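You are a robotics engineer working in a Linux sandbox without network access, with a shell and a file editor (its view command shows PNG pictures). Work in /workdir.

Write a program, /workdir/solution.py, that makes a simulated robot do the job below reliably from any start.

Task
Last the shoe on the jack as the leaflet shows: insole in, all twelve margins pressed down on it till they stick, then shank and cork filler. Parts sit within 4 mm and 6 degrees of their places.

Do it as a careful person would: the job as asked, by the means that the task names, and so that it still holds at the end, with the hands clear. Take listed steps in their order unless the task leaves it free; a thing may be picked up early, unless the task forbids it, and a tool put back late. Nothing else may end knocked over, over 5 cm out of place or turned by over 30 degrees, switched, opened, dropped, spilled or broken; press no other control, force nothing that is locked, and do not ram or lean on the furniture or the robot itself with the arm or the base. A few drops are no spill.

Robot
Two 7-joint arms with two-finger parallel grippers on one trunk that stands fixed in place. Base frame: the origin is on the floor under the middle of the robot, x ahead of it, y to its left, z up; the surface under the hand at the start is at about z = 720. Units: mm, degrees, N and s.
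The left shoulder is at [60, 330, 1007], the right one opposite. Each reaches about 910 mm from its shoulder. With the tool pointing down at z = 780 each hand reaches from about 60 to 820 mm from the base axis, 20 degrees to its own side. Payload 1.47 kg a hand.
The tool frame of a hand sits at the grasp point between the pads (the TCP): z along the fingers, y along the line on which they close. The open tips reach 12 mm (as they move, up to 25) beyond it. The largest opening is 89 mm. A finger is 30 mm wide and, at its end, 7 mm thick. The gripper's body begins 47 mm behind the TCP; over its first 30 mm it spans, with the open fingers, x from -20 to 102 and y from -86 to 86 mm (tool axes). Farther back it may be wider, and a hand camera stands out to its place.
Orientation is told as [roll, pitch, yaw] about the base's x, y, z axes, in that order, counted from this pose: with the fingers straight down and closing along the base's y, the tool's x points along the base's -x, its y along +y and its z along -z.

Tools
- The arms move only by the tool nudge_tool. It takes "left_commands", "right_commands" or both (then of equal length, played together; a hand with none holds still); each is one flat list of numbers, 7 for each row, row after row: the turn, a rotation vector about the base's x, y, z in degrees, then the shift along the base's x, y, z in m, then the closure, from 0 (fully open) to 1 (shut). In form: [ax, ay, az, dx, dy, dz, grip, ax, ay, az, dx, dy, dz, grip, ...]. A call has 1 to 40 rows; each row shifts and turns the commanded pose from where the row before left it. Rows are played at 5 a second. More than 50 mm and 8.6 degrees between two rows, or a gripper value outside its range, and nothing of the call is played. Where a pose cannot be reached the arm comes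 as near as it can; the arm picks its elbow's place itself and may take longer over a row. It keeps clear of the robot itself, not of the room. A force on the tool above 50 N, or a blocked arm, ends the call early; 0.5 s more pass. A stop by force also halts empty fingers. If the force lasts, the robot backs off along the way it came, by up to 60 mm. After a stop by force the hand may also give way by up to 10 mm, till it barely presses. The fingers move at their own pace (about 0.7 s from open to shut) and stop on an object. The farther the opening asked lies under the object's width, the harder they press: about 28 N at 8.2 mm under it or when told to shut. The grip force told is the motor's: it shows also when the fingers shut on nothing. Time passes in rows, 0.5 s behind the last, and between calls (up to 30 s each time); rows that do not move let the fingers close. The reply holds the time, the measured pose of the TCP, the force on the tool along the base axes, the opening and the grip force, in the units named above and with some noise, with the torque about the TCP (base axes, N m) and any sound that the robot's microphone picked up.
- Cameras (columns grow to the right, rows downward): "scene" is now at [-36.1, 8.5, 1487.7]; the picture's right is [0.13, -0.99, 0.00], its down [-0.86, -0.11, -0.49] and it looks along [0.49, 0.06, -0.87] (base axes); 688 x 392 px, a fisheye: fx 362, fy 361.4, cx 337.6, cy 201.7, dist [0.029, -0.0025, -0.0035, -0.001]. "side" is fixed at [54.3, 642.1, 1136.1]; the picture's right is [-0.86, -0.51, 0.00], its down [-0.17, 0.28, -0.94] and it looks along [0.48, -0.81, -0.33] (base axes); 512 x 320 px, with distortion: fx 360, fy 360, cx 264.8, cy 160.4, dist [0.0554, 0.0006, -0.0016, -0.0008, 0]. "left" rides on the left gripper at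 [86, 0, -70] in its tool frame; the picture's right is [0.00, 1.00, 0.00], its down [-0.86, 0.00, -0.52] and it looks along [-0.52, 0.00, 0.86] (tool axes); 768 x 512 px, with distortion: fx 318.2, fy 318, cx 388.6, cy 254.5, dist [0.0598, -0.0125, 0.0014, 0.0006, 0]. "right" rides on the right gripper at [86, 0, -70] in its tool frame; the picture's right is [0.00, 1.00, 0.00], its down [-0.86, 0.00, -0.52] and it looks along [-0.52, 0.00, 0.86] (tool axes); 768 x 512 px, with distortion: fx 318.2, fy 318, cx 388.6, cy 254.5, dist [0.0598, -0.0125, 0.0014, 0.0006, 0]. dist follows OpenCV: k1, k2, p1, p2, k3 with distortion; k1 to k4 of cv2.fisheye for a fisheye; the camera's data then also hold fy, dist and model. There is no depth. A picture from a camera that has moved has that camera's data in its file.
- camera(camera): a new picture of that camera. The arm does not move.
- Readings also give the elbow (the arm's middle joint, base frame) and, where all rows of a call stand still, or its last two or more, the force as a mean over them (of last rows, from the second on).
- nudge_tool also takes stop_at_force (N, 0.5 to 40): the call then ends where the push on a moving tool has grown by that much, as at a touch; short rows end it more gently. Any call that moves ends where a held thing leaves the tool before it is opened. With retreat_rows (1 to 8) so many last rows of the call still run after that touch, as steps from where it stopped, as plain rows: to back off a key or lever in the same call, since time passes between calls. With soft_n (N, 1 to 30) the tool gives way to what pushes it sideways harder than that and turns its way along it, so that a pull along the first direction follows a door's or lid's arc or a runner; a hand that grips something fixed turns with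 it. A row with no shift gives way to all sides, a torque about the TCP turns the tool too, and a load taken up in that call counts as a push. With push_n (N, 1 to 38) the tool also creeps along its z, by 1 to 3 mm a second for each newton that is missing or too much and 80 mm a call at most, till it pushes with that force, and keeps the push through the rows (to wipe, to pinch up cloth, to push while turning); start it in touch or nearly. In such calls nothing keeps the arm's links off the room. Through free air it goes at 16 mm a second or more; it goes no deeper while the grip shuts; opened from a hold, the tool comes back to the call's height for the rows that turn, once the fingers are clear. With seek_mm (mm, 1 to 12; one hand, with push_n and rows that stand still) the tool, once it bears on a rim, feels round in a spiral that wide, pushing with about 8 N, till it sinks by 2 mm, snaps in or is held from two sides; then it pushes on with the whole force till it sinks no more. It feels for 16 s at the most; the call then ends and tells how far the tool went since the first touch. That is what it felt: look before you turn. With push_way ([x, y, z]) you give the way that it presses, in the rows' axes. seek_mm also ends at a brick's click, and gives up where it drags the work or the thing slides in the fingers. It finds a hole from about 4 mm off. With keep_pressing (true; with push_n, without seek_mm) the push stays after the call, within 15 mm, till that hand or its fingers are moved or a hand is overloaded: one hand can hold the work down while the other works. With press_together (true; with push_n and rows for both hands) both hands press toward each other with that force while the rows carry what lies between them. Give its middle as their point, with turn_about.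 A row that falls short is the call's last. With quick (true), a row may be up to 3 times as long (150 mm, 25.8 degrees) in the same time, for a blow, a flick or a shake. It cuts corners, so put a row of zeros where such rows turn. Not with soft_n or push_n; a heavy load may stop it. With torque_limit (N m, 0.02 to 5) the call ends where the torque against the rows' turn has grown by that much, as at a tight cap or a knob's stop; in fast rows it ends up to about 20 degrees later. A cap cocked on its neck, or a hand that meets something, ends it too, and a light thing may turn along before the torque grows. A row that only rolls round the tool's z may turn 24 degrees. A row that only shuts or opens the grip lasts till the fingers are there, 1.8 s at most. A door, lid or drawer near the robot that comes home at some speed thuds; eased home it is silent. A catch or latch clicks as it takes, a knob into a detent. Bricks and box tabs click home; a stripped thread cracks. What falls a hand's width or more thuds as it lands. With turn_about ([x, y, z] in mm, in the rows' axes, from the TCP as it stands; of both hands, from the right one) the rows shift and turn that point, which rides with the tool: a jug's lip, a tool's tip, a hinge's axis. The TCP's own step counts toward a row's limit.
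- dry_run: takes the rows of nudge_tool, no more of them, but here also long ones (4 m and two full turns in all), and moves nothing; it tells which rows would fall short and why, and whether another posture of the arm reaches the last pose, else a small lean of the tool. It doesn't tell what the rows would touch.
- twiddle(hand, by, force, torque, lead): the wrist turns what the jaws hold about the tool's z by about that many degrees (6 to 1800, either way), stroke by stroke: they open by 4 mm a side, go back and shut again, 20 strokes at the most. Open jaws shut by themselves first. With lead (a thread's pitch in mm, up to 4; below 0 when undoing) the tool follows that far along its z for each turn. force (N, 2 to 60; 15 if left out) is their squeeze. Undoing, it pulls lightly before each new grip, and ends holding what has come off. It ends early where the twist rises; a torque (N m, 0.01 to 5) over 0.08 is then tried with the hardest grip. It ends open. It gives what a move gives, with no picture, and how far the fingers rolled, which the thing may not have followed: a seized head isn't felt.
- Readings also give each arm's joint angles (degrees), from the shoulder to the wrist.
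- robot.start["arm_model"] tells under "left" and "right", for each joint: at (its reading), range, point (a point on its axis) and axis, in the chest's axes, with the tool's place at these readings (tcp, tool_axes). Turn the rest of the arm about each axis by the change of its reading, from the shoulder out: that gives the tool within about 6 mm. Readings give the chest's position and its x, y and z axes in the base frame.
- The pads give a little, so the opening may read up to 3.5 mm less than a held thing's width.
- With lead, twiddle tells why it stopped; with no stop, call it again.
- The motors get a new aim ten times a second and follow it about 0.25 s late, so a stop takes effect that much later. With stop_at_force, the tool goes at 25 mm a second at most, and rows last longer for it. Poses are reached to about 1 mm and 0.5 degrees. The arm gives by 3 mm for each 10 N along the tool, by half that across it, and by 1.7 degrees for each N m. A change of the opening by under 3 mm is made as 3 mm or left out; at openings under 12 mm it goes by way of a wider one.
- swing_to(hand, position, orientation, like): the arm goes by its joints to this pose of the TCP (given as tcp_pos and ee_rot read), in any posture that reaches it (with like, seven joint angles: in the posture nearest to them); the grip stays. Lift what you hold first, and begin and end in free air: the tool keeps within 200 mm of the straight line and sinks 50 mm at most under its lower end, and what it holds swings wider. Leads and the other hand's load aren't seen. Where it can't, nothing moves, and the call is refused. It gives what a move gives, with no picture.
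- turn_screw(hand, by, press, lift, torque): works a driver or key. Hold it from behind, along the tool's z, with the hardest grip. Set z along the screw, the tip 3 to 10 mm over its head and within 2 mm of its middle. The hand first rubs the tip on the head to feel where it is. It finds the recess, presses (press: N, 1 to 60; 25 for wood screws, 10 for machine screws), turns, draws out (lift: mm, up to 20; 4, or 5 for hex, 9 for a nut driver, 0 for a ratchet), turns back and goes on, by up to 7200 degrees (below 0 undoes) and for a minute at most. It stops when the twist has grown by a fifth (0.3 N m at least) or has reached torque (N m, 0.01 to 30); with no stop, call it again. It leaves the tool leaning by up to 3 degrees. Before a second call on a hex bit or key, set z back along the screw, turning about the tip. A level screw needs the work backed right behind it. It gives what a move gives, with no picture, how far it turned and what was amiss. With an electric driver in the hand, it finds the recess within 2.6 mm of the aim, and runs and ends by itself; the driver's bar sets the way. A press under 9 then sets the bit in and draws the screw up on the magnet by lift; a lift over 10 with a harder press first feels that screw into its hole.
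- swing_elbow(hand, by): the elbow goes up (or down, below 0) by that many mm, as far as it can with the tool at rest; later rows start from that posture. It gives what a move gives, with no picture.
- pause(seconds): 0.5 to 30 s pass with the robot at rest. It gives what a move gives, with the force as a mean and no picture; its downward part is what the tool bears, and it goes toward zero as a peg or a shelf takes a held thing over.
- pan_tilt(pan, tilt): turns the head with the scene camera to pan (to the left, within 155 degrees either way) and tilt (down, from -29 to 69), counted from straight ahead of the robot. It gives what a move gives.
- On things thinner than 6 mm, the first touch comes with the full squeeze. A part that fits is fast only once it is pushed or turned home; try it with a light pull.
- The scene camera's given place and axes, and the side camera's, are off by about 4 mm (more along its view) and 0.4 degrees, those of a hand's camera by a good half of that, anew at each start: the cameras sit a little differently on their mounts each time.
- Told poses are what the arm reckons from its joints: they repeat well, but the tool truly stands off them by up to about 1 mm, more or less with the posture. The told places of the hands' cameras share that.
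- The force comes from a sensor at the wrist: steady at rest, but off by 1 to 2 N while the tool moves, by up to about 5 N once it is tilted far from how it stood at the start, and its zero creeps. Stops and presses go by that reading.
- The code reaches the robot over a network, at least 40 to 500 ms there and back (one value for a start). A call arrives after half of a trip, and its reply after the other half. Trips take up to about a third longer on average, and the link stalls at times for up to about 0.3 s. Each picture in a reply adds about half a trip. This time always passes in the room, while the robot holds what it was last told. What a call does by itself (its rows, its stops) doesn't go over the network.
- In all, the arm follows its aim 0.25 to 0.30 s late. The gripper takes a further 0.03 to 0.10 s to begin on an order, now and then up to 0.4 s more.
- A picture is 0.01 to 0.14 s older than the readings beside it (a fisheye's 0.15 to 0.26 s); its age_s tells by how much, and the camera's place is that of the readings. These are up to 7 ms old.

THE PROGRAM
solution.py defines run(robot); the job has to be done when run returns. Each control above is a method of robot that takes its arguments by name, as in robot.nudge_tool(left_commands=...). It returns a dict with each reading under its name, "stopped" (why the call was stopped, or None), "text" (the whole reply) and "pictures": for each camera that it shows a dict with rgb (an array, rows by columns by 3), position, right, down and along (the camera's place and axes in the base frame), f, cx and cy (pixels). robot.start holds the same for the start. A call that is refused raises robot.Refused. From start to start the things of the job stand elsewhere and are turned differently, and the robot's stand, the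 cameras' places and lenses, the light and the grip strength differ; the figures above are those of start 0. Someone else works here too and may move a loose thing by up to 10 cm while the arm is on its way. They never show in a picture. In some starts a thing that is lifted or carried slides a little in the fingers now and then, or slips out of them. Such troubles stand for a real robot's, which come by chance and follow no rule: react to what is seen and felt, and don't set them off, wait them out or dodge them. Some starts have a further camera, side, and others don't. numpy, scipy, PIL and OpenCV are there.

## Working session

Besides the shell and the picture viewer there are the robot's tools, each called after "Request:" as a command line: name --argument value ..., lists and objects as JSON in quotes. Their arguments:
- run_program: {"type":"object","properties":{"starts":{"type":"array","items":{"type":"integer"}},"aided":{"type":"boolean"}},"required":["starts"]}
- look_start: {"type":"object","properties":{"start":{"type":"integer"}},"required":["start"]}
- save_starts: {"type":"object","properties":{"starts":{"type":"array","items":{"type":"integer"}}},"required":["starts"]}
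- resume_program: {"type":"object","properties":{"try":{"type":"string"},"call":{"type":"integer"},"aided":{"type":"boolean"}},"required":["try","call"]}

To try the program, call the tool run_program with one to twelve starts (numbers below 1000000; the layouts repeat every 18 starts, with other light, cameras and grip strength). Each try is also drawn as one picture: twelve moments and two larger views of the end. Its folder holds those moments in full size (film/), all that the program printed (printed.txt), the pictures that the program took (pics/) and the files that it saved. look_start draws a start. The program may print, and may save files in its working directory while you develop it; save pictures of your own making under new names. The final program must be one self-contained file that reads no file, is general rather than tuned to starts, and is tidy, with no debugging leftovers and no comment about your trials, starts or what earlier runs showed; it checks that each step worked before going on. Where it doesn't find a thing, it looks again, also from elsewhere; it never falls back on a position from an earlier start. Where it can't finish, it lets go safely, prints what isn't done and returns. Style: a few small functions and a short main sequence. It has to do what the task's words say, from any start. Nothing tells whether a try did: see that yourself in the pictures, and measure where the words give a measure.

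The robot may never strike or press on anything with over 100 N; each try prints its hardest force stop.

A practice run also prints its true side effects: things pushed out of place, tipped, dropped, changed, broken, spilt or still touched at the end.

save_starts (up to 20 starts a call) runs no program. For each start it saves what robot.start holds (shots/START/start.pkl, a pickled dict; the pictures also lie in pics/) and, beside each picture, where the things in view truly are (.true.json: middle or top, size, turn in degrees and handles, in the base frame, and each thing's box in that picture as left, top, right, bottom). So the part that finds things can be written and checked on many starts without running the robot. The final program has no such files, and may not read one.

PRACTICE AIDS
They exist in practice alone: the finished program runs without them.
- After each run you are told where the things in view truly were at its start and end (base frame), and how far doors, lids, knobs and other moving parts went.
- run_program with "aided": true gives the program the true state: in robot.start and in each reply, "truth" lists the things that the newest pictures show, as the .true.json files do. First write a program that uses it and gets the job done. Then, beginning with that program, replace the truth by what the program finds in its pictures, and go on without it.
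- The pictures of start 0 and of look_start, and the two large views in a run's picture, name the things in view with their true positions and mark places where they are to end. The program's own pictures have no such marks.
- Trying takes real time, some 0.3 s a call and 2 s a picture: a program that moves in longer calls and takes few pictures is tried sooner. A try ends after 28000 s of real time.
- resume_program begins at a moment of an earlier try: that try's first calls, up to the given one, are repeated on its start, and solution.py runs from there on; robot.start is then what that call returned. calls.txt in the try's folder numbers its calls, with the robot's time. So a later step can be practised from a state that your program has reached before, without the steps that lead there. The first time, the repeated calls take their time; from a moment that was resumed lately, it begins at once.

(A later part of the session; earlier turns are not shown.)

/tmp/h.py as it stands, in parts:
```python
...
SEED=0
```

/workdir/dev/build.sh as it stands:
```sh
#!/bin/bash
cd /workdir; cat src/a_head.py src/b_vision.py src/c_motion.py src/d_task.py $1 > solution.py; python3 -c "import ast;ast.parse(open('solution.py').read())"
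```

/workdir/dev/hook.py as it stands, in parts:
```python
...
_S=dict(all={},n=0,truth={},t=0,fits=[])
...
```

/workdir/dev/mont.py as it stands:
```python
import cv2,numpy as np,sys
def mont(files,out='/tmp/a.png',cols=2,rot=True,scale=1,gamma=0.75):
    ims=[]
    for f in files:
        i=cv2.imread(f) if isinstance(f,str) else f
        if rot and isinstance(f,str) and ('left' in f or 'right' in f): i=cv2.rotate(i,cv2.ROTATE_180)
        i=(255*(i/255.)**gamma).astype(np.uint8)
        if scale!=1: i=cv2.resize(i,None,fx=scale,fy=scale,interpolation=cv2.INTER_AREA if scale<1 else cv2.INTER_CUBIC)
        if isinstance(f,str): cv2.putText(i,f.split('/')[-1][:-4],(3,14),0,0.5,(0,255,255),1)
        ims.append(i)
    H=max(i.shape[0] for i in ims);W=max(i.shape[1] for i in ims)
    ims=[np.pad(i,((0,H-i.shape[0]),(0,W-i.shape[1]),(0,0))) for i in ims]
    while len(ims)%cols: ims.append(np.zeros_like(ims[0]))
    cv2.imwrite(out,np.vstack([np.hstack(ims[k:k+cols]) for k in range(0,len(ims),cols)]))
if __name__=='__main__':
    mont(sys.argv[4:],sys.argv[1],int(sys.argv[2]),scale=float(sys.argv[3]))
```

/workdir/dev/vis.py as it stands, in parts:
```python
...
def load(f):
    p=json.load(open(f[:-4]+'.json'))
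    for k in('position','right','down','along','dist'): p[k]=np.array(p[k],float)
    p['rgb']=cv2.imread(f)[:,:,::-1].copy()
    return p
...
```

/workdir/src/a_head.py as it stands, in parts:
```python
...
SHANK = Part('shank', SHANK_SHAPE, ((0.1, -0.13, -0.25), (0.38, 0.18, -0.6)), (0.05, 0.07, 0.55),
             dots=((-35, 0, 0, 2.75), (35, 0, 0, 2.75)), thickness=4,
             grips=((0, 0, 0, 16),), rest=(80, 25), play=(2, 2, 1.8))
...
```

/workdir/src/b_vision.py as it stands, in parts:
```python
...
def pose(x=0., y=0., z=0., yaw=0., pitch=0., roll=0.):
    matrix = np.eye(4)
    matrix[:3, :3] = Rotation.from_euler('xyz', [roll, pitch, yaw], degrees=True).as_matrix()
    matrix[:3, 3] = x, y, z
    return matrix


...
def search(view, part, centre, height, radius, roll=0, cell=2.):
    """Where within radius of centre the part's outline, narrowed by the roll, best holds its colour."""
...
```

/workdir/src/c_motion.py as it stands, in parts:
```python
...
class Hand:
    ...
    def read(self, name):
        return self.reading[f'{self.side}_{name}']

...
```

```bash
cd /workdir && cat > dev/skew2.py <<'E'

# ---- simulated: the shank's first placement is shifted along, and a little sideways
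_put1=put;_first=[True]
def put(hand,part,held,place):
    if part is SHANK and _first[0]:
        _first[0]=False
        rng=np.random.default_rng(SEED+int(abs(sum(hand.robot.start['left_joint angles']))*10))
        shift=rng.choice([-1,1])*rng.uniform(3,8),rng.uniform(-2.5,2.5),0,rng.uniform(-1.5,1.5)
        print(_S['n'],'DROP skew',np.array(shift));place=place@pose(*shift)
    return _put1(hand,part,held,place)
E
(cat dev/hook.py dev/skew2.py; echo SEED=0) > /tmp/h.py; bash dev/build.sh /tmp/h.py
```

```text
(no output)
```

Request:
run_program --starts '[130018,80019,130017,130026,130022,130030]'

```text
start 130018: the program ran to its end; ended at 487 s after 283 calls; force stops 0; side effects: none; picture: runs/074_start130018/film.png
truly, at the start (base frame, mm): riveted insole board middle [496.0, 140.0, 754.0], turned 27.0 degrees; wooden shank middle [529.0, -75.0, 752.0], turned -21.0 degrees; cork filler middle [666.0, -129.0, 752.0], turned -21.0 degrees; jack shoe inner heel corner margin middle [434.0, 56.0, 847.0], turned to 102.0 degrees (shut 0.0, open 102.0); jack shoe heel back margin middle [416.0, 25.0, 847.0], turned to 102.0 degrees (shut 0.0, open 102.0); jack shoe inner quarter margin middle [479.0, 60.0, 847.0], turned to 102.0 degrees (shut 0.0, open 102.0); jack shoe outer heel corner margin middle [434.0, -5.0, 847.0], turned to 102.0 degrees (shut 0.0, open 102.0); jack shoe outer quarter margin middle [478.0, -11.0, 846.0], turned to 102.0 degrees (shut 0.0, open 102.0); jack shoe inner waist margin middle [543.0, 58.0, 848.0], turned to 102.0 degrees (shut 0.0, open 102.0); jack shoe outer waist margin middle [543.0, -15.0, 847.0], turned to 102.0 degrees (shut 0.0, open 102.0); jack shoe inner ball margin middle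 [612.0, 72.0, 849.0], turned to 102.0 degrees (shut 0.0, open 102.0); jack shoe outer ball margin middle [614.0, -24.0, 848.0], turned to 102.0 degrees (shut 0.0, open 102.0); insole rest middle [496.0, 141.0, 735.0], turned 27.0 degrees; jack shoe inner toe margin middle [675.0, 64.0, 847.0], turned to 102.0 degrees (shut 0.0, open 102.0); jack shoe outer toe margin middle [675.0, -8.0, 847.0], turned to 102.0 degrees (shut 0.0, open 102.0); jack shoe toe tip margin middle [708.0, 28.0, 846.0], turned to 102.0 degrees (shut 0.0, open 102.0)
truly, at the end (base frame, mm): riveted insole board middle [563.0, 24.0, 838.0], turned -1.0 degrees; wooden shank middle [526.0, 23.0, 839.0], turned -1.0 degrees; cork filler middle [636.0, 24.0, 839.0], turned 0.0 degrees; jack shoe inner heel corner margin middle [441.0, 43.0, 839.0], turned to 0.5 degrees (shut 0.0, open 102.0); jack shoe inner quarter margin middle [478.0, 46.0, 839.0], turned to 0.5 degrees (shut 0.0, open 102.0); jack shoe heel back margin middle [430.0, 25.0, 839.0], turned to 0.5 degrees (shut 0.0, open 102.0); insole rest middle [496.0, 141.0, 735.0], turned 27.0 degrees; jack shoe outer heel corner margin middle [441.0, 7.0, 839.0], turned to 0.5 degrees (shut 0.0, open 102.0); jack shoe inner waist margin middle [544.0, 43.0, 839.0], turned to 0.5 degrees (shut 0.0, open 102.0); jack shoe outer quarter margin middle [479.0, 2.0, 839.0], turned to 0.5 degrees (shut 0.0, open 102.0)
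truly, parts that move: jack shoe inner heel corner margin turns from 0 (shut) to 102 (open) degrees: 102 at the start, -0 to 102 on the way, 0.5 at the end; jack shoe heel back margin turns from 0 (shut) to 102 (open) degrees: 102 at the start, -0 to 102 on the way, 0.5 at the end; jack shoe inner quarter margin turns from 0 (shut) to 102 (open) degrees: 102 at the start, -0 to 102 on the way, 0.5 at the end; jack shoe outer heel corner margin turns from 0 (shut) to 102 (open) degrees: 102 at the start, -0 to 102 on the way, 0.5 at the end; jack shoe outer quarter margin turns from 0 (shut) to 102 (open) degrees: 102 at the start, -0 to 102 on the way, 0.5 at the end; jack shoe inner waist margin turns from 0 (shut) to 102 (open) degrees: 102 at the start, -0 to 104.2 on the way, 0.5 at the end; jack shoe outer waist margin turns from 0 (shut) to 102 (open) degrees: 102 at the start, -0 to 105.1 on the way, 0.5 at the end; jack shoe inner ball margin turns from 0 (shut) to 102 (open) degrees: 102 at the start, -0 to 102 on the way, 0.5 at the end
[] j4 42.5 j7 175.5

start 80019: the program ran to its end; ended at 632 s after 384 calls; force stops 0; side effects: none; picture: runs/074_start80019/film.png
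truly, at the start (base frame, mm): riveted insole board middle [591.0, 155.0, 754.0], turned -25.0 degrees; wooden shank middle [511.0, -79.0, 752.0], turned -33.0 degrees; cork filler middle [635.0, -160.0, 752.0], turned -33.0 degrees; jack shoe outer heel corner margin middle [434.0, -5.0, 847.0], turned to 102.0 degrees (shut 0.0, open 102.0); jack shoe outer quarter margin middle [478.0, -11.0, 846.0], turned to 102.0 degrees (shut 0.0, open 102.0); jack shoe outer waist margin middle [543.0, -15.0, 847.0], turned to 102.0 degrees (shut 0.0, open 102.0); jack shoe heel back margin middle [416.0, 25.0, 847.0], turned to 102.0 degrees (shut 0.0, open 102.0); jack shoe inner heel corner margin middle [434.0, 56.0, 847.0], turned to 102.0 degrees (shut 0.0, open 102.0); jack shoe inner quarter margin middle [479.0, 60.0, 847.0], turned to 102.0 degrees (shut 0.0, open 102.0); jack shoe outer ball margin middle [614.0, -24.0, 848.0], turned to 102.0 degrees (shut 0.0, open 102.0); jack shoe inner waist margin middle [543.0, 58.0, 848.0], turned to 102.0 degrees (shut 0.0, open 102.0); filler rest middle [579.0, -123.0, 735.0], turned -33.0 degrees; jack shoe outer toe margin middle [675.0, -8.0, 847.0], turned to 102.0 degrees (shut 0.0, open 102.0); jack shoe inner ball margin middle [612.0, 72.0, 849.0], turned to 102.0 degrees (shut 0.0, open 102.0); jack shoe inner toe margin middle [675.0, 64.0, 847.0], turned to 102.0 degrees (shut 0.0, open 102.0); jack shoe toe tip margin middle [708.0, 28.0, 846.0], turned to 102.0 degrees (shut 0.0, open 102.0)
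truly, at the end (base frame, mm): riveted insole board middle [566.0, 28.0, 838.0], turned -1.0 degrees; wooden shank middle [525.0, 21.0, 842.0], turned -1.0 degrees; cork filler middle [637.0, 25.0, 839.0], turned -1.0 degrees; jack shoe inner heel corner margin middle [441.0, 43.0, 839.0], turned to 0.5 degrees (shut 0.0, open 102.0); jack shoe inner quarter margin middle [478.0, 46.0, 839.0], turned to 0.5 degrees (shut 0.0, open 102.0); jack shoe heel back margin middle [430.0, 25.0, 839.0], turned to 0.5 degrees (shut 0.0, open 102.0); jack shoe outer heel corner margin middle [441.0, 7.0, 839.0], turned to 0.5 degrees (shut 0.0, open 102.0); jack shoe inner waist margin middle [544.0, 43.0, 839.0], turned to 0.5 degrees (shut 0.0, open 102.0); jack shoe outer quarter margin middle [479.0, 2.0, 839.0], turned to 0.5 degrees (shut 0.0, open 102.0)
truly, parts that move: jack shoe outer heel corner margin turns from 0 (shut) to 102 (open) degrees: 102 at the start, -0 to 102 on the way, 0.5 at the end; jack shoe outer quarter margin turns from 0 (shut) to 102 (open) degrees: 102 at the start, -0 to 102 on the way, 0.5 at the end; jack shoe outer waist margin turns from 0 (shut) to 102 (open) degrees: 102 at the start, -0 to 108.3 on the way, 0.5 at the end; jack shoe heel back margin turns from 0 (shut) to 102 (open) degrees: 102 at the start, -0 to 102 on the way, 0.5 at the end; jack shoe inner heel corner margin turns from 0 (shut) to 102 (open) degrees: 102 at the start, -0 to 102 on the way, 0.5 at the end; jack shoe inner quarter margin turns from 0 (shut) to 102 (open) degrees: 102 at the start, -0 to 102 on the way, 0.5 at the end; jack shoe outer ball margin turns from 0 (shut) to 102 (open) degrees: 102 at the start, -0 to 102 on the way, 0.5 at the end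; jack shoe inner waist margin turns from 0 (shut) to 102 (open) degrees: 102 at the start, -0 to 109.8 on the way, 0.5 at the end
[] j4 41.8 j7 175.6

start 130017: the program ran to its end; ended at 454 s after 275 calls; force stops 0; side effects: none; picture: runs/074_start130017/film.png
truly, at the start (base frame, mm): riveted insole board middle [388.0, 123.0, 754.0], turned -12.0 degrees; wooden shank middle [389.0, -208.0, 752.0], turned -20.0 degrees; cork filler middle [527.0, -260.0, 752.0], turned -20.0 degrees; jack shoe inner ball margin middle [462.0, -28.0, 849.0], turned to 102.0 degrees (shut 0.0, open 102.0); jack shoe inner toe margin middle [525.0, -36.0, 847.0], turned to 102.0 degrees (shut 0.0, open 102.0); jack shoe inner waist margin middle [393.0, -43.0, 848.0], turned to 102.0 degrees (shut 0.0, open 102.0); jack shoe inner quarter margin middle [329.0, -41.0, 847.0], turned to 102.0 degrees (shut 0.0, open 102.0); jack shoe toe tip margin middle [558.0, -72.0, 846.0], turned to 102.0 degrees (shut 0.0, open 102.0); jack shoe outer toe margin middle [525.0, -109.0, 847.0], turned to 102.0 degrees (shut 0.0, open 102.0); jack shoe outer ball margin middle [464.0, -124.0, 848.0], turned to 102.0 degrees (shut 0.0, open 102.0); jack shoe outer waist margin middle [393.0, -115.0, 847.0], turned to 102.0 degrees (shut 0.0, open 102.0); jack shoe inner heel corner margin middle [284.0, -44.0, 847.0], turned to 102.0 degrees (shut 0.0, open 102.0); jack shoe outer quarter margin middle [328.0, -111.0, 846.0], turned to 102.0 degrees (shut 0.0, open 102.0); jack shoe heel back margin middle [266.0, -75.0, 847.0], turned to 102.0 degrees (shut 0.0, open 102.0); jack shoe outer heel corner margin middle [284.0, -105.0, 847.0], turned to 102.0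 degrees (shut 0.0, open 102.0); insole rest middle [388.0, 123.0, 735.0], turned -12.0 degrees
truly, at the end (base frame, mm): riveted insole board middle [406.0, -73.0, 838.0], turned 0.0 degrees; wooden shank middle [373.0, -79.0, 842.0], turned 0.0 degrees; cork filler middle [485.0, -77.0, 839.0], turned 1.0 degrees; jack shoe outer quarter margin middle [329.0, -99.0, 839.0], turned to 0.5 degrees (shut 0.0, open 102.0); jack shoe outer waist margin middle [394.0, -102.0, 839.0], turned to 0.5 degrees (shut 0.0, open 102.0); jack shoe outer heel corner margin middle [291.0, -93.0, 839.0], turned to 0.5 degrees (shut 0.0, open 102.0); jack shoe outer ball margin middle [464.0, -110.0, 839.0], turned to 0.5 degrees (shut 0.0, open 102.0); jack shoe heel back margin middle [280.0, -75.0, 839.0], turned to 0.5 degrees (shut 0.0, open 102.0); jack shoe inner heel corner margin middle [291.0, -57.0, 839.0], turned to 0.5 degrees (shut 0.0, open 102.0); jack shoe inner quarter margin middle [328.0, -54.0, 839.0], turned to 0.5 degrees (shut 0.0, open 102.0); filler rest middle [464.0, -236.0, 735.0], turned -20.0 degrees; jack shoe inner waist margin middle [394.0, -57.0, 839.0], turned to 0.5 degrees (shut 0.0, open 102.0); lasted black shoe middle [515.0, 540.0, 786.0], turned -90.0 degrees; jack shoe outer toe margin middle [520.0, -97.0, 839.0], turned to 0.5 degrees (shut 0.0, open 102.0); jack shoe inner ball margin middle [465.0, -43.0, 839.0], turned to 0.5 degrees (shut 0.0, open 102.0); insole rest middle [388.0, 123.0, 735.0], turned -12.0 degrees
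truly, parts that move: jack shoe inner ball margin turns from 0 (shut) to 102 (open) degrees: 102 at the start, -0 to 102 on the way, 0.5 at the end; jack shoe inner toe margin turns from 0 (shut) to 102 (open) degrees: 102 at the start, -0 to 102 on the way, 0.5 at the end; jack shoe inner waist margin turns from 0 (shut) to 102 (open) degrees: 102 at the start, -0 to 111.1 on the way, 0.5 at the end; jack shoe inner quarter margin turns from 0 (shut) to 102 (open) degrees: 102 at the start, -0 to 102 on the way, 0.5 at the end; jack shoe toe tip margin turns from 0 (shut) to 102 (open) degrees: 102 at the start, -0 to 102 on the way, 0.5 at the end; jack shoe outer toe margin turns from 0 (shut) to 102 (open) degrees: 102 at the start, -0 to 102 on the way, 0.5 at the end; jack shoe outer ball margin turns from 0 (shut) to 102 (open) degrees: 102 at the start, -0 to 102 on the way, 0.5 at the end; jack shoe outer waist margin turns from 0 (shut) to 102 (open) degrees: 102 at the start, -0 to 104.4 on the way, 0.5 at the end
[] j4 93.6 j7 175.8

start 130026: the program ran to its end; ended at 565 s after 343 calls; force stops 0; side effects: none; picture: runs/074_start130026/film.png
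truly, at the start (base frame, mm): riveted insole board middle [586.0, 17.0, 754.0], turned -38.0 degrees; wooden shank middle [361.0, -118.0, 752.0], turned -22.0 degrees; cork filler middle [497.0, -174.0, 752.0], turned -22.0 degrees; jack shoe outer ball margin middle [559.0, -168.0, 848.0], turned to 102.0 degrees (shut 0.0, open 102.0); jack shoe inner heel corner margin middle [488.0, 15.0, 847.0], turned to 102.0 degrees (shut 0.0, open 102.0); jack shoe inner quarter margin middle [522.0, -14.0, 847.0], turned to 102.0 degrees (shut 0.0, open 102.0); jack shoe heel back margin middle [453.0, 6.0, 847.0], turned to 102.0 degrees (shut 0.0, open 102.0); jack shoe outer waist margin middle [515.0, -111.0, 847.0], turned to 102.0 degrees (shut 0.0, open 102.0); jack shoe outer toe margin middle [613.0, -201.0, 847.0], turned to 102.0 degrees (shut 0.0, open 102.0); jack shoe outer heel corner margin middle [445.0, -28.0, 847.0], turned to 102.0 degrees (shut 0.0, open 102.0); jack shoe inner waist margin middle [566.0, -61.0, 848.0], turned to 102.0 degrees (shut 0.0, open 102.0); jack shoe outer quarter margin middle [472.0, -63.0, 846.0], turned to 102.0 degrees (shut 0.0, open 102.0); jack shoe toe tip margin middle [662.0, -198.0, 846.0], turned to 102.0 degrees (shut 0.0, open 102.0); jack shoe inner ball margin middle [625.0, -99.0, 849.0], turned to 102.0 degrees (shut 0.0, open 102.0); jack shoe inner toe margin middle [664.0, -149.0, 847.0], turned to 102.0 degrees (shut 0.0, open 102.0); filler rest middle [435.0, -149.0, 735.0], turned -22.0 degrees
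truly, at the end (base frame, mm): riveted insole board middle [555.0, -99.0, 838.0], turned -45.0 degrees; wooden shank middle [524.0, -71.0, 843.0], turned -47.0 degrees; cork filler middle [607.0, -148.0, 839.0], turned -46.0 degrees; jack shoe outer ball margin middle [569.0, -158.0, 839.0], turned to 0.5 degrees (shut 0.0, open 102.0); jack shoe outer waist margin middle [525.0, -103.0, 839.0], turned to 0.5 degrees (shut 0.0, open 102.0); filler rest middle [428.0, -157.0, 735.0], turned -21.0 degrees; jack shoe outer toe margin middle [617.0, -189.0, 839.0], turned to 0.5 degrees (shut 0.0, open 102.0); jack shoe outer quarter margin middle [481.0, -55.0, 839.0], turned to 0.5 degrees (shut 0.0, open 102.0); jack shoe outer heel corner margin middle [458.0, -24.0, 839.0], turned to 0.5 degrees (shut 0.0, open 102.0); jack shoe inner waist margin middle [557.0, -72.0, 839.0], turned to 0.5 degrees (shut 0.0, open 102.0); jack shoe toe tip margin middle [653.0, -189.0, 839.0], turned to 0.5 degrees (shut 0.0, open 102.0); jack shoe heel back margin middle [463.0, -4.0, 839.0], turned to 0.5 degrees (shut 0.0, open 102.0); jack shoe inner ball margin middle [617.0, -112.0, 839.0], turned to 0.5 degrees (shut 0.0, open 102.0); jack shoe inner quarter margin middle [512.0, -22.0, 839.0], turned to 0.5 degrees (shut 0.0, open 102.0); jack shoe inner toe margin middle [652.0, -155.0, 839.0], turned to 0.5 degrees (shut 0.0, open 102.0); jack shoe inner heel corner margin middle [483.0, 2.0, 839.0], turned to 0.5 degrees (shut 0.0, open 102.0)
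truly, parts that move: jack shoe outer ball margin turns from 0 (shut) to 102 (open) degrees: 102 at the start, -0 to 102 on the way, 0.5 at the end; jack shoe inner heel corner margin turns from 0 (shut) to 102 (open) degrees: 102 at the start, -0 to 102 on the way, 0.5 at the end; jack shoe inner quarter margin turns from 0 (shut) to 102 (open) degrees: 102 at the start, -0 to 102 on the way, 0.5 at the end; jack shoe heel back margin turns from 0 (shut) to 102 (open) degrees: 102 at the start, -0 to 102 on the way, 0.5 at the end; jack shoe outer waist margin turns from 0 (shut) to 102 (open) degrees: 102 at the start, -0 to 102 on the way, 0.5 at the end; jack shoe outer toe margin turns from 0 (shut) to 102 (open) degrees: 102 at the start, -0 to 102 on the way, 0.5 at the end; jack shoe outer heel corner margin turns from 0 (shut) to 102 (open) degrees: 102 at the start, -0 to 103.9 on the way, 0.5 at the end; jack shoe inner waist margin turns from 0 (shut) to 102 (open) degrees: 102 at the start, -0 to 102 on the way, 0.5 at the end
[] j4 49.4 j7 175.2

start 130022: the program ran to its end; ended at 404 s after 234 calls; force stops 0; side effects: none; picture: runs/074_start130022/film.png
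truly, at the start (base frame, mm): riveted insole board middle [458.0, 168.0, 754.0], turned -10.0 degrees; wooden shank middle [414.0, -150.0, 752.0], turned -25.0 degrees; cork filler middle [547.0, -213.0, 752.0], turned -25.0 degrees; jack shoe outer quarter margin middle [428.0, -61.0, 846.0], turned to 102.0 degrees (shut 0.0, open 102.0); jack shoe outer heel corner margin middle [384.0, -55.0, 847.0], turned to 102.0 degrees (shut 0.0, open 102.0); jack shoe outer waist margin middle [493.0, -65.0, 847.0], turned to 102.0 degrees (shut 0.0, open 102.0); jack shoe heel back margin middle [366.0, -25.0, 847.0], turned to 102.0 degrees (shut 0.0, open 102.0); jack shoe outer ball margin middle [564.0, -74.0, 848.0], turned to 102.0 degrees (shut 0.0, open 102.0); jack shoe inner heel corner margin middle [384.0, 6.0, 847.0], turned to 102.0 degrees (shut 0.0, open 102.0); jack shoe inner quarter margin middle [429.0, 9.0, 847.0], turned to 102.0 degrees (shut 0.0, open 102.0); jack shoe inner waist margin middle [493.0, 8.0, 848.0], turned to 102.0 degrees (shut 0.0, open 102.0); filler rest middle [486.0, -184.0, 735.0], turned -25.0 degrees; jack shoe outer toe margin middle [625.0, -58.0, 847.0], turned to 102.0 degrees (shut 0.0, open 102.0); jack shoe inner ball margin middle [562.0, 22.0, 849.0], turned to 102.0 degrees (shut 0.0, open 102.0); jack shoe inner toe margin middle [625.0, 14.0, 847.0], turned to 102.0 degrees (shut 0.0, open 102.0); jack shoe toe tip margin middle [658.0, -22.0, 846.0], turned to 102.0 degrees (shut 0.0, open 102.0)
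truly, at the end (base frame, mm): riveted insole board middle [513.0, -25.0, 838.0], turned -1.0 degrees; wooden shank middle [476.0, -27.0, 839.0], turned 0.0 degrees; cork filler middle [585.0, -25.0, 839.0], turned 1.0 degrees; jack shoe outer heel corner margin middle [391.0, -43.0, 839.0], turned to 0.5 degrees (shut 0.0, open 102.0); jack shoe outer quarter margin middle [429.0, -48.0, 839.0], turned to 0.5 degrees (shut 0.0, open 102.0); jack shoe heel back margin middle [380.0, -25.0, 839.0], turned to 0.5 degrees (shut 0.0, open 102.0); insole rest middle [458.0, 169.0, 735.0], turned -10.0 degrees; filler rest middle [487.0, -184.0, 735.0], turned -25.0 degrees; jack shoe outer waist margin middle [494.0, -52.0, 839.0], turned to 0.5 degrees (shut 0.0, open 102.0); jack shoe inner heel corner margin middle [391.0, -7.0, 839.0], turned to 0.5 degrees (shut 0.0, open 102.0); jack shoe inner quarter margin middle [428.0, -4.0, 839.0], turned to 0.5 degrees (shut 0.0, open 102.0); jack shoe outer ball margin middle [564.0, -59.0, 839.0], turned to 0.5 degrees (shut 0.0, open 102.0); jack shoe inner waist margin middle [494.0, -7.0, 839.0], turned to 0.5 degrees (shut 0.0, open 102.0)
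truly, parts that move: jack shoe outer quarter margin turns from 0 (shut) to 102 (open) degrees: 102 at the start, -0 to 102 on the way, 0.5 at the end; jack shoe outer heel corner margin turns from 0 (shut) to 102 (open) degrees: 102 at the start, -0 to 102 on the way, 0.5 at the end; jack shoe outer waist margin turns from 0 (shut) to 102 (open) degrees: 102 at the start, -0 to 105.3 on the way, 0.5 at the end; jack shoe heel back margin turns from 0 (shut) to 102 (open) degrees: 102 at the start, -0 to 102 on the way, 0.5 at the end; jack shoe outer ball margin turns from 0 (shut) to 102 (open) degrees: 102 at the start, -0 to 102 on the way, 0.5 at the end; jack shoe inner heel corner margin turns from 0 (shut) to 102 (open) degrees: 102 at the start, -0 to 102 on the way, 0.5 at the end; jack shoe inner quarter margin turns from 0 (shut) to 102 (open) degrees: 102 at the start, -0 to 102 on the way, 0.5 at the end; jack shoe inner waist margin turns from 0 (shut) to 102 (open) degrees: 102 at the start, -0 to 107.7 on the way, 0.5 at the end
[] j4 43.4 j7 176.3

start 130030: the program ran to its end; ended at 461 s after 255 calls; force stops 0; side effects: none; picture: runs/074_start130030/film.png
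truly, at the start (base frame, mm): riveted insole board middle [516.0, 160.0, 754.0], turned 16.0 degrees; wooden shank middle [429.0, -146.0, 752.0], turned -24.0 degrees; cork filler middle [563.0, -206.0, 752.0], turned -24.0 degrees; jack shoe inner quarter margin middle [429.0, 9.0, 847.0], turned to 102.0 degrees (shut 0.0, open 102.0); jack shoe outer quarter margin middle [428.0, -61.0, 846.0], turned to 102.0 degrees (shut 0.0, open 102.0); jack shoe outer heel corner margin middle [384.0, -55.0, 847.0], turned to 102.0 degrees (shut 0.0, open 102.0); jack shoe inner waist margin middle [493.0, 8.0, 848.0], turned to 102.0 degrees (shut 0.0, open 102.0); jack shoe inner heel corner margin middle [384.0, 6.0, 847.0], turned to 102.0 degrees (shut 0.0, open 102.0); jack shoe outer waist margin middle [493.0, -65.0, 847.0], turned to 102.0 degrees (shut 0.0, open 102.0); jack shoe inner ball margin middle [562.0, 22.0, 849.0], turned to 102.0 degrees (shut 0.0, open 102.0); jack shoe heel back margin middle [366.0, -25.0, 847.0], turned to 102.0 degrees (shut 0.0, open 102.0); jack shoe outer ball margin middle [564.0, -74.0, 848.0], turned to 102.0 degrees (shut 0.0, open 102.0); jack shoe inner toe margin middle [625.0, 14.0, 847.0], turned to 102.0 degrees (shut 0.0, open 102.0); filler rest middle [502.0, -179.0, 735.0], turned -24.0 degrees; insole rest middle [516.0, 161.0, 735.0], turned 16.0 degrees; jack shoe outer toe margin middle [625.0, -58.0, 847.0], turned to 102.0 degrees (shut 0.0, open 102.0)
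truly, at the end (base frame, mm): riveted insole board middle [513.0, -25.0, 838.0], turned 0.0 degrees; wooden shank middle [475.0, -27.0, 839.0], turned 0.0 degrees; cork filler middle [587.0, -26.0, 839.0], turned -1.0 degrees; jack shoe outer heel corner margin middle [391.0, -43.0, 839.0], turned to 0.5 degrees (shut 0.0, open 102.0); jack shoe outer quarter margin middle [429.0, -48.0, 839.0], turned to 0.5 degrees (shut 0.0, open 102.0); jack shoe heel back margin middle [380.0, -25.0, 839.0], turned to 0.5 degrees (shut 0.0, open 102.0); jack shoe outer waist margin middle [494.0, -52.0, 839.0], turned to 0.5 degrees (shut 0.0, open 102.0); filler rest middle [502.0, -178.0, 735.0], turned -24.0 degrees; jack shoe inner heel corner margin middle [391.0, -7.0, 839.0], turned to 0.5 degrees (shut 0.0, open 102.0); jack shoe inner quarter margin middle [428.0, -4.0, 839.0], turned to 0.5 degrees (shut 0.0, open 102.0); insole rest middle [516.0, 161.0, 735.0], turned 16.0 degrees; jack shoe outer ball margin middle [564.0, -59.0, 839.0], turned to 0.5 degrees (shut 0.0, open 102.0); jack shoe inner waist margin middle [494.0, -7.0, 839.0], turned to 0.5 degrees (shut 0.0, open 102.0)
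truly, parts that move: jack shoe inner quarter margin turns from 0 (shut) to 102 (open) degrees: 102 at the start, -0 to 102 on the way, 0.5 at the end; jack shoe outer quarter margin turns from 0 (shut) to 102 (open) degrees: 102 at the start, -0 to 102 on the way, 0.5 at the end; jack shoe outer heel corner margin turns from 0 (shut) to 102 (open) degrees: 102 at the start, -0 to 102 on the way, 0.5 at the end; jack shoe inner waist margin turns from 0 (shut) to 102 (open) degrees: 102 at the start, -0 to 109.4 on the way, 0.5 at the end; jack shoe inner heel corner margin turns from 0 (shut) to 102 (open) degrees: 102 at the start, -0 to 102 on the way, 0.5 at the end; jack shoe outer waist margin turns from 0 (shut) to 102 (open) degrees: 102 at the start, -0 to 108.1 on the way, 0.5 at the end; jack shoe inner ball margin turns from 0 (shut) to 102 (open) degrees: 102 at the start, -0 to 102 on the way, 0.5 at the end; jack shoe heel back margin turns from 0 (shut) to 102 (open) degrees: 102 at the start, -0 to 102 on the way, 0.5 at the end
[] j4 44.0 j7 175.4
```

```bash
cd /workdir && cp /tmp/final_v13.py solution.py; for d in runs/074_*; do echo == $d; grep -A12 'put insole' $d/log.txt | grep 'refit' | head -3; awk '/DROP skew/{p=1} /recognise cork/{p=0} p' $d/log.txt | grep -v ' fit \|grip' | grep -v ' t [0-9]' | cut -c1-120 | head -30; grep -A14 'put cork' $d/log.txt | grep 'refit' | head -3; done
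```

```text
== runs/074_start130017
57 refit insole [-0.9  0.  -5.  -0.1 -1.   0.9]
164 DROP skew [ 4.8 -2.3  0.  -1.4]
167 refit shank [-0.5  0.1  0.4  0.   0.4  0.4]
169 refit shank [-0.3 -0.1  1.4  0.   0.7  0.3]
173 put shank None place [377.8 -80.9 841.4  -1.4   0.    0. ]
178 rub [373.  -78.6 866.4  -0.7   0.    0. ] 4 None
181 refit shank [ 5.5 -4.3  1.9  0.5  0.2  3. ]
181 refit shank [-0.4 -0.3  1.8  0.5  0.3  3.3]
187 rub [378.6 -82.9 868.2  -0.7   0.    0. ] 2.5 [-5.9  4.6 -0.  -0.4  0.   0. ]
190 refit shank [ 2.4 -2.4  0.5  0.3 -1.6  4. ]
198 STRAIGHTEN
201 refit shank [ 2.6 -2.8  1.   0.3 -0.7  3.2]
209 STRAIGHTEN
212 refit shank [ 2.5 -2.1  0.7  0.  -1.2  2.6]
218 rub [375.6 -80.7 867.1  -0.7   0.    0. ] 2.5 [-4.5  3.6 -0.  -0.   0.   0. ]
221 refit shank [-0.1 -1.1  1.  -0.1 -1.   2.2]
229 STRAIGHTEN
232 refit shank [ 0.1 -1.1  0.7 -0.1 -1.4  2.3]
232 settle shank True
232 STATE
272 refit cork filler [ 0.1 -0.8 -0.9  0.9 -0.3  1.6]
== runs/074_start130018
100 refit insole [-1.3 -0.1 -3.  -0.3 -0.9  1.3]
212 DROP skew [-8.   2.1  0.  -1.2]
215 refit shank [-0.3  0.2 -0.2  0.  -0.1  0.5]
217 refit shank [ 0.5 -0.4  0.3  0.   0.3 -0.3]
221 put shank None place [516.5  24.7 841.4  -2.3  -0.    0. ]
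226 rub [524.4  22.4 866.4  -1.6   0.    0. ] 4 None
229 refit shank [ -8.1   4.7   1.4  -1.1  -2.3 -20.2]
229 refit shank [  0.    0.8   1.6  -2.1  -2.  -20.5]
235 rub [516.4  27.2 868.   -1.6   0.    0. ] 2.5 [ 8.3 -5.  -0.   1.  -0.   0. ]
238 refit shank [ 1.2  0.6 -0.4 -0.2 -0.1 -0.5]
238 settle shank True
238 STATE
280 refit cork filler [-0.2 -0.5 -1.5  0.2 -0.7  1.6]
== runs/074_start130022
58 refit insole [-0.6  0.6 -3.  -0.2 -0.9  0.2]
165 DROP skew [-4.   0.4  0.   1.1]
168 refit shank [-0.2 -0.1  0.2  0.   0.2 -0.3]
170 refit shank [ 0.3 -0.4  0.4  0.1  0.2 -0.2]
174 put shank None place [471.3 -26.4 841.4   0.7  -0.    0. ]
179 rub [475.3 -26.8 866.4   0.9   0.    0. ] 4 None
182 refit shank [-3.   0.5  3.8  1.4  0.2 -0.3]
188 rub [472.3 -26.3 870.2   0.9   0.    0. ] 2.5 [ 3.4 -0.6 -0.  -1.4 -0.   0. ]
191 refit shank [ 0.8  0.3 -0.8  0.7 -0.4 -0.7]
191 settle shank True
191 STATE
231 refit cork filler [-0.7 -0.1 -1.1  1.  -1.   1.8]
== runs/074_start130026
59 refit insole [-1.1 -0.6 -4.2 -0.3 -0.8  3. ]
169 DROP skew [-7.1  0.5  0.   0. ]
172 refit shank [ 0.   0.1 -1.6  0.1 -0.2  0.9]
174 refit shank [ 0.3  0.3  0.7  0.1  0.5 -0.3]
178 put shank None place [522.  -67.2 841.4 -45.6   0.   -0. ]
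183 rub [526.6 -72.6 866.4 -45.6   0.    0. ] 4 None
186 refit shank [-7.1  5.5 -1.2 -0.  -0.5 -2.6]
186 refit shank [ 1.4 -0.1 -1.3 -1.6 -0.5 -2.6]
192 rub [525.6 -63.6 865.1 -45.6   0.    0. ] 2.5 [ 1.1 -9.4 -0.  -0.   0.  -0. ]
195 refit shank [ -0.6   3.9  -5.8  -0.4  -4.3 -13.3]
203 STRAIGHTEN
206 refit shank [ -1.3   4.1  -2.9  -0.   -1.1 -20.5]
214 STRAIGHTEN
217 refit shank [ -0.8   3.9  -5.4  -0.5  -4.  -13.5]
225 STRAIGHTEN
228 refit shank [ -0.8   4.5  -5.5  -0.1  -3.7 -16.2]
236 STRAIGHTEN
239 refit shank [ -1.3   4.2  -3.6   0.1  -1.9 -18.5]
239 settle shank False
245 recognise shank up [529.  -68.7 840.4 -45.6   0.1 -26.4] shares 0.88 0.00 9 
246 plan right 0 0 shift None at [-40.3   1.2  -0.6] clear 99.0 
249 refit shank [ 1.9  1.6 -3.6 -0.6 -1.5  0.5]
252 took shank w 23.2 None
258 recognise shank up [529.  -68.6 840.  -45.3   0.6 -25.7] shares 0.91 0.00 3 
259 plan right 0 0 shift None at [-40.5   1.2  -0.3] clear 99.0 
262 refit shank [ 1.6  1.4 -3.  -1.  -1.7 -0.1]
265 took shank w 22.4 None
271 recognise shank up [528.5 -68.5 840.9 -45.1   0.8 -26.4] shares 0.89 0.00 9 
272 plan right 0 0 shift None at [-40.8   1.   -0.1] clear 99.0 stuck
278 rub [528.5 -68.5 865.9  -0.3   0.    0. ] 2.5 [-1.9 -4.1 -0.  -0.5  0.   0. ]
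283 rub [526.6 -72.6 866.4  -0.7   0.    0. ] 4 None
340 refit cork filler [-0.8  0.1 -5.3 -1.1 -0.4  1.8]
== runs/074_start130030
57 refit insole [ 0.5  0.2 -2.4 -0.  -0.2 -0.1]
164 DROP skew [-4.3 -0.1  0.  -1.3]
167 refit shank [ 0.3 -0.2  0.3 -0.1  0.1  0.8]
169 refit shank [0.  0.4 0.1 0.1 0.  0.3]
173 put shank None place [470.1 -27.7 841.4  -1.3  -0.    0. ]
178 rub [474.5 -27.6 866.4  -1.1   0.    0. ] 4 None
181 refit shank [-2.7  2.8  1.5  0.2 -2.2 -8.3]
189 STRAIGHTEN
192 refit shank [-2.7  2.9  1.5  0.  -2.2 -7. ]
200 STRAIGHTEN
203 refit shank [-2.9  2.8  1.3  0.2 -2.9 -7. ]
209 rub [471.5 -24.8 867.7  -1.1   0.    0. ] 2.5 [ 4.7 -4.5 -0.  -0.2 -0.   0. ]
212 refit shank [-0.2  0.6 -0.1  0.1 -0.  -0.4]
212 settle shank True
212 STATE
252 refit cork filler [-0.  -0.5 -0.5 -1.  -0.6  1.7]
== runs/074_start80019
57 refit insole [-0.4  0.2 -2.8 -0.3 -0.5  0.7]
169 DROP skew [-6.  -2.   0.  -1.1]
172 refit shank [ 0.5  0.1  0.3 -0.1 -0.2  0.2]
174 refit shank [-0.2 -0.4 -0.3  0.1  0.3 -0.3]
178 put shank None place [518.4  20.7 841.4  -1.6   0.    0. ]
183 rub [524.4  22.6 866.4 178.4   0.    0. ] 4 None
186 refit shank [-6.4 -5.5  1.3 -0.4 -0.1  2.2]
186 refit shank [-0.5  0.5  1.3 -0.9 -0.1  1.7]
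192 rub [517.9  17.1 867.7 178.4   0.    0. ] 2.5 [ 6.8  5.7 -0.   0.4 -0.  -0. ]
195 refit shank [-1.9 -3.5  0.8 -0.3 -1.   5.7]
203 STRAIGHTEN
206 refit shank [-2.1 -1.8  0.3 -0.8 -1.3  4.4]
214 STRAIGHTEN
217 refit shank [-1.8 -1.5  0.8 -0.8 -0.9  5.9]
225 STRAIGHTEN
228 refit shank [-1.4 -1.5  0.9 -0.8 -1.   4.9]
236 STRAIGHTEN
239 refit shank [-2.2 -2.3  0.9 -0.9 -0.7  4.1]
239 settle shank False
245 recognise shank up [522.1  20.  843.4  -1.3  -0.   10.3] shares 0.99 0.00 3 
246 plan right 0 0 shift None at [-39.7  -5.1  -1.2] clear 99.0 
249 refit shank [ 1.1 -0.1 -0.9 -0.  -0.2  3.9]
252 took shank w 23.2 None
258 recognise shank up [521.9  19.8 844.   -1.3   0.1  10.7] shares 1.00 0.00 3 
259 plan right 0 0 shift None at [-40.   -5.3  -1.1] clear 99.0 
262 refit shank [ 1.2  0.2 -1.5 -0.1 -0.2  3.5]
265 took shank w 23.2 None
271 recognise shank up [522.1  19.8 843.7  -1.3   0.   10.4] shares 1.00 0.00 3 
272 plan right 0 0 shift None at [-39.8  -5.3  -1.1] clear 99.0 stuck
278 rub [522.1  19.8 868.7   0.2   0.    0. ] 2.5 [ 2.3  2.8 -0.   0.8  0.   0. ]
283 rub [524.4  22.6 866.4   0.9   0.    0. ] 4 None
381 refit cork filler [ 0.4  0.6 -1.  -0.6 -1.   0.6]
```

```bash
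cd /workdir && python3 - <<'E'
import glob,re,numpy as np
n=0;hits=[]
for f in sorted(glob.glob('runs/*/log.txt')):
    txt=open(f).read()
    if 'DROP' in txt and 'skew' not in txt: continue
    L=txt.split('\n')
    for k,l in enumerate(L):
        m=re.match(r'\d+ took (insole|shank|cork filler) w [\d.]+ \[',l)
        if not m: continue
        part=m.group(1);n+=1
        before=[x for x in L[max(0,k-12):k] if ' refit '+part in x][-2:]
        after=[]
        for x in L[k+1:k+30]:
            if ' put ' in x or ' handed ' in x: break
            if ' refit '+part in x: after.append(x)
        for i,x in enumerate(before+after):
            v=re.search(r'\[(.*)\]',x)
            if not v: hits.append((f,part,i,'None'));continue
            v=np.array(v.group(1).split(),float)
            if abs(v[0])>2.5 or abs(v[2])>3.5 or abs(v[4])>3.5: hits.append((f[5:-8],part,i,v))
print(n,'carries',len(hits))
for h in hits: print(*h)
E
```

```text
250 carries 18
034_start10021 cork filler 3 [ 2.7 -0.6  0.5 -0.3  1.8  0.1]
034_start10025 cork filler 2 [-8.2 -0.3 -0.4  0.1  0.2  0.2]
039_start20010 cork filler 0 [-4.3 -0.  -0.1 -0.3  0.9 -1.4]
039_start20011 insole 1 [ -0.7  -0.4 -14.6  -0.1   8.4  -0.1]
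039_start20011 cork filler 3 [ 2.6 -0.3 -0.   0.2  1.  -0.8]
040_start30006 cork filler 2 [-6.8 -1.4 -0.8 -0.5  1.3  3.3]
040_start30014 cork filler 0 [ 32.3  -1.5 -13.9   3.4   5.6   9.4]
040_start30014 cork filler 1 [-14.9   0.5   4.5  -0.7  -2.5   3.8]
040_start30014 cork filler 2 [-17.9   5.2   5.8  -1.8  -4.  -11.8]
041_start40026 insole 1 [-0.4 -0.5 -4.4 -0.2  2.9 -0.4]
052_start70006 cork filler 2 [-6.2 -0.3 -0.6  0.2  1.6  0.5]
052_start70009 insole 0 [ -0.3   0.6 -10.2  -0.    5.5  -1. ]
052_start70014 insole 1 [-0.3  0.7 -8.3 -0.1  5.2 -1.3]
071_start130026 insole 2 [-0.4  0.3 -9.1  0.4  5.1  0. ]
072_start130027 cork filler 1 [ 0.2  0.6 -2.1 -0.3  5.7 -0.2]
072_start130028 cork filler 1 [-5.1 -0.4 -0.5 -0.8  1.   0.1]
073_start130023 insole 0 [ 1.1 -1.3 -9.5 -0.9  6.3 -0.4]
074_start130017 cork filler 2 [-6.8  0.2 -0.2 -0.4  1.2  0.1]
```

```bash
cd /workdir && for s in 130030 80019 130017; do echo == $s; awk '/put shank/{p=1} /settle shank/{if(p)exit} p' runs/074_start$s/log.txt | grep -v ' fit ' | cut -c1-130 | head -24; done; python3 - <<'E'
import sys,cv2,glob
sys.path.insert(0,'dev')
from mont import mont
ims=[]
for s in (130030,80019,130017):
    L=open(f'runs/074_start{s}/log.txt').read()
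    P=sorted(glob.glob(f'runs/074_start{s}/pics/*_right.png'))
    import pickle
    k=[i for i,p in enumerate(P) if abs(__import__('json').load(open(p[:-4]+'.json'))['position'][2]-991)<4 and int(p.split('/')[-1][:3])>190]
    for p in [P[i] for i in k[:4]]:
        im=cv2.imread(p);im=cv2.resize(cv2.rotate(im,cv2.ROTATE_180)[200:490,300:460],None,fx=1.6,fy=1.6);cv2.putText(im,f'{s} '+p.split('/')[-1][:3],(3,14),0,.5,(0,255,255));ims.append(im)
mont(ims,cols=6,scale=1)
E
```

```text
== 130030
173 put shank None place [470.1 -27.7 841.4  -1.3  -0.    0. ]
  176 t 326.6 right [474.6, -27.8, 869.8] [0.1, 0.0, -1.1] F [-0.3, 0.0, 0.0] w 0.0 row 10 (right hand): touch 
  177 t 329.4 right [475.0, -27.4, 869.8] [0.2, 0.0, -1.1] F [0.2, -1.5, 3.1] w 0.0  
178 rub [474.5 -27.6 866.4  -1.1   0.    0. ] 4 None
181 refit shank [-2.7  2.8  1.5  0.2 -2.2 -8.3]
  184 t 340.5 right [474.7, -28.0, 864.8] [-0.3, 0.0, 0.1] F [0.1, -0.6, 0.5] w 31.6 row 7 (right hand): touch 
   grip 17 -> 16.8 0.0 [474.6, -28.5, 865.6] [-0.1, -0.2, -0.3]
   grip 18.3 -> 16.8 0.0 [474.5, -28.5, 865.6] [-0.1, -0.3, -0.6]
   grip 21.8 -> 21.6 0.0 [474.5, -28.5, 865.6] [0.0, -0.4, -0.3]
189 STRAIGHTEN
192 refit shank [-2.7  2.9  1.5  0.  -2.2 -7. ]
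  195 t 357.6 right [474.0, -27.4, 864.7] [-0.1, -0.2, 0.2] F [0.1, -0.4, 0.4] w 32.4 row 8 (right hand): touch 
   grip 17 -> 17.2 0.0 [474.0, -27.3, 865.9] [0.4, -0.3, -0.1]
   grip 18.7 -> 17.2 0.0 [473.9, -27.3, 865.9] [0.1, -0.4, -0.2]
   grip 22.2 -> 22.4 0.0 [473.9, -27.3, 865.9] [0.3, -0.3, -0.3]
200 STRAIGHTEN
203 refit shank [-2.9  2.8  1.3  0.2 -2.9 -7. ]
  206 t 374.9 right [471.7, -24.0, 869.6] [-0.3, 0.1, -1.3] F [-0.2, -0.1, 0.3] w 0.0 row 12 (right hand): touch 
  207 t 377.8 right [471.8, -23.9, 869.5] [-0.3, 0.0, -1.3] F [-1.7, -1.2, 4.0] w 0.0  
  208 t 380.4 right [476.9, -28.4, 865.2] [-0.2, 0.0, -1.3] F [-0.4, -0.7, 2.6] w 0.0  
209 rub [471.5 -24.8 867.7  -1.1   0.    0. ] 2.5 [ 4.7 -4.5 -0.  -0.2 -0.   0. ]
212 refit shank [-0.2  0.6 -0.1  0.1 -0.  -0.4]
== 80019
178 put shank None place [518.4  20.7 841.4  -1.6   0.    0. ]
  181 t 296.0 right [524.3, 22.9, 869.7] [-0.2, -0.1, 178.4] F [0.6, 0.0, 0.6] w 0.0 row 11 (right hand): touch 
  182 t 298.6 right [524.5, 23.1, 869.6] [-0.2, -0.1, 178.3] F [-0.9, -0.9, 3.8] w 0.0  
183 rub [524.4  22.6 866.4 178.4   0.    0. ] 4 None
186 refit shank [-6.4 -5.5  1.3 -0.4 -0.1  2.2]
186 refit shank [-0.5  0.5  1.3 -0.9 -0.1  1.7]
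  189 t 318.5 right [517.5, 16.9, 869.4] [-0.1, -0.3, 178.5] F [0.1, -0.1, 0.8] w 0.0 row 12 (right hand): touch 
  190 t 321.1 right [517.7, 16.6, 869.1] [-0.1, -0.3, 178.5] F [-0.1, -0.1, 2.6] w 0.0  
  191 t 323.9 right [523.9, 21.9, 869.6] [0.0, 0.0, 178.6] F [-0.6, -1.1, 3.2] w 0.0  
192 rub [517.9  17.1 867.7 178.4   0.    0. ] 2.5 [ 6.8  5.7 -0.   0.4 -0.  -0. ]
195 refit shank [-1.9 -3.5  0.8 -0.3 -1.   5.7]
  198 t 343.1 right [524.2, 23.4, 864.5] [-0.1, 0.2, 179.3] F [0.1, -0.2, 1.0] w 31.5 row 9 (right hand): touch 
   grip 17 -> 16.7 0.0 [524.2, 23.4, 865.5] [0.3, -0.1, 0.5]
   grip 18.2 -> 16.7 0.0 [524.2, 23.4, 865.5] [0.3, 0.1, 0.6]
   grip 21.7 -> 21.7 0.0 [524.2, 23.4, 865.5] [0.4, 0.0, 0.1]
203 STRAIGHTEN
206 refit shank [-2.1 -1.8  0.3 -0.8 -1.3  4.4]
  209 t 366.9 right [524.3, 22.9, 864.3] [-0.1, 0.0, 179.6] F [0.3, -0.3, 0.9] w 32.5 row 8 (right hand): touch 
   grip 17 -> 17.3 0.1 [524.3, 23.0, 865.3] [0.3, -0.3, 0.1]
   grip 18.8 -> 17.3 0.0 [524.3, 23.0, 865.3] [0.3, -0.1, 0.5]
   grip 22.3 -> 22.4 0.1 [524.2, 23.0, 865.3] [0.1, -0.3, 0.5]
214 STRAIGHTEN
217 refit shank [-1.8 -1.5  0.8 -0.8 -0.9  5.9]
  220 t 390.1 right [524.8, 22.8, 864.5] [0.2, 0.0, 179.3] F [0.4, 0.0, 0.9] w 31.9 row 8 (right hand): touch 
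== 130017
173 put shank None place [377.8 -80.9 841.4  -1.4   0.    0. ]
  176 t 303.8 right [373.0, -78.0, 870.0] [-0.2, -0.3, -0.9] F [-0.1, -0.3, -0.2] w 0.0 row 10 (right hand): touch 
  177 t 306.4 right [373.3, -77.7, 869.9] [-0.1, -0.2, -0.9] F [-1.3, -1.5, 3.9] w 0.0  
178 rub [373.  -78.6 866.4  -0.7   0.    0. ] 4 None
181 refit shank [ 5.5 -4.3  1.9  0.5  0.2  3. ]
181 refit shank [-0.4 -0.3  1.8  0.5  0.3  3.3]
  184 t 317.2 right [378.2, -82.4, 870.0] [0.1, -0.1, -0.5] F [-0.3, 0.0, 0.4] w 0.0 row 10 (right hand): touch 
  185 t 319.9 right [378.4, -82.6, 869.9] [-0.2, 0.0, -1.0] F [0.2, 0.8, 2.1] w 0.0  
  186 t 322.5 right [373.0, -78.6, 869.8] [-0.3, 0.0, -1.0] F [1.2, -1.2, 2.7] w 0.0  
187 rub [378.6 -82.9 868.2  -0.7   0.    0. ] 2.5 [-5.9  4.6 -0.  -0.4  0.   0. ]
190 refit shank [ 2.4 -2.4  0.5  0.3 -1.6  4. ]
  193 t 333.3 right [373.1, -78.3, 864.6] [0.0, -0.1, 0.4] F [-0.2, -0.4, 0.2] w 32.5 row 8 (right hand): touch 
   grip 17 -> 17.7 0.0 [373.1, -78.5, 865.7] [-0.2, -0.2, -0.2]
   grip 19.2 -> 17.7 0.0 [373.1, -78.5, 865.7] [-0.2, -0.2, -0.8]
   grip 22.7 -> 22.4 0.1 [373.1, -78.5, 865.7] [-0.1, -0.4, -0.5]
198 STRAIGHTEN
201 refit shank [ 2.6 -2.8  1.   0.3 -0.7  3.2]
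  204 t 348.5 right [372.6, -78.3, 864.6] [0.0, -0.1, 0.3] F [-0.1, -0.2, 0.1] w 31.6 row 7 (right hand): touch 
   grip 17 -> 16.8 0.8 [372.5, -78.5, 865.5] [0.4, -0.5, -0.2]
   grip 18.3 -> 16.8 0.1 [372.4, -78.4, 865.6] [-0.1, -0.1, -0.2]
   grip 21.8 -> 21.6 0.1 [372.4, -78.4, 865.6] [-0.1, 0.3, -0.7]
209 STRAIGHTEN
212 refit shank [ 2.5 -2.1  0.7  0.  -1.2  2.6]
  215 t 364.0 right [375.9, -79.3, 869.7] [-0.2, 0.0, -0.5] F [-0.2, -0.1, 0.2] w 0.0 row 11 (right hand): touch 
```

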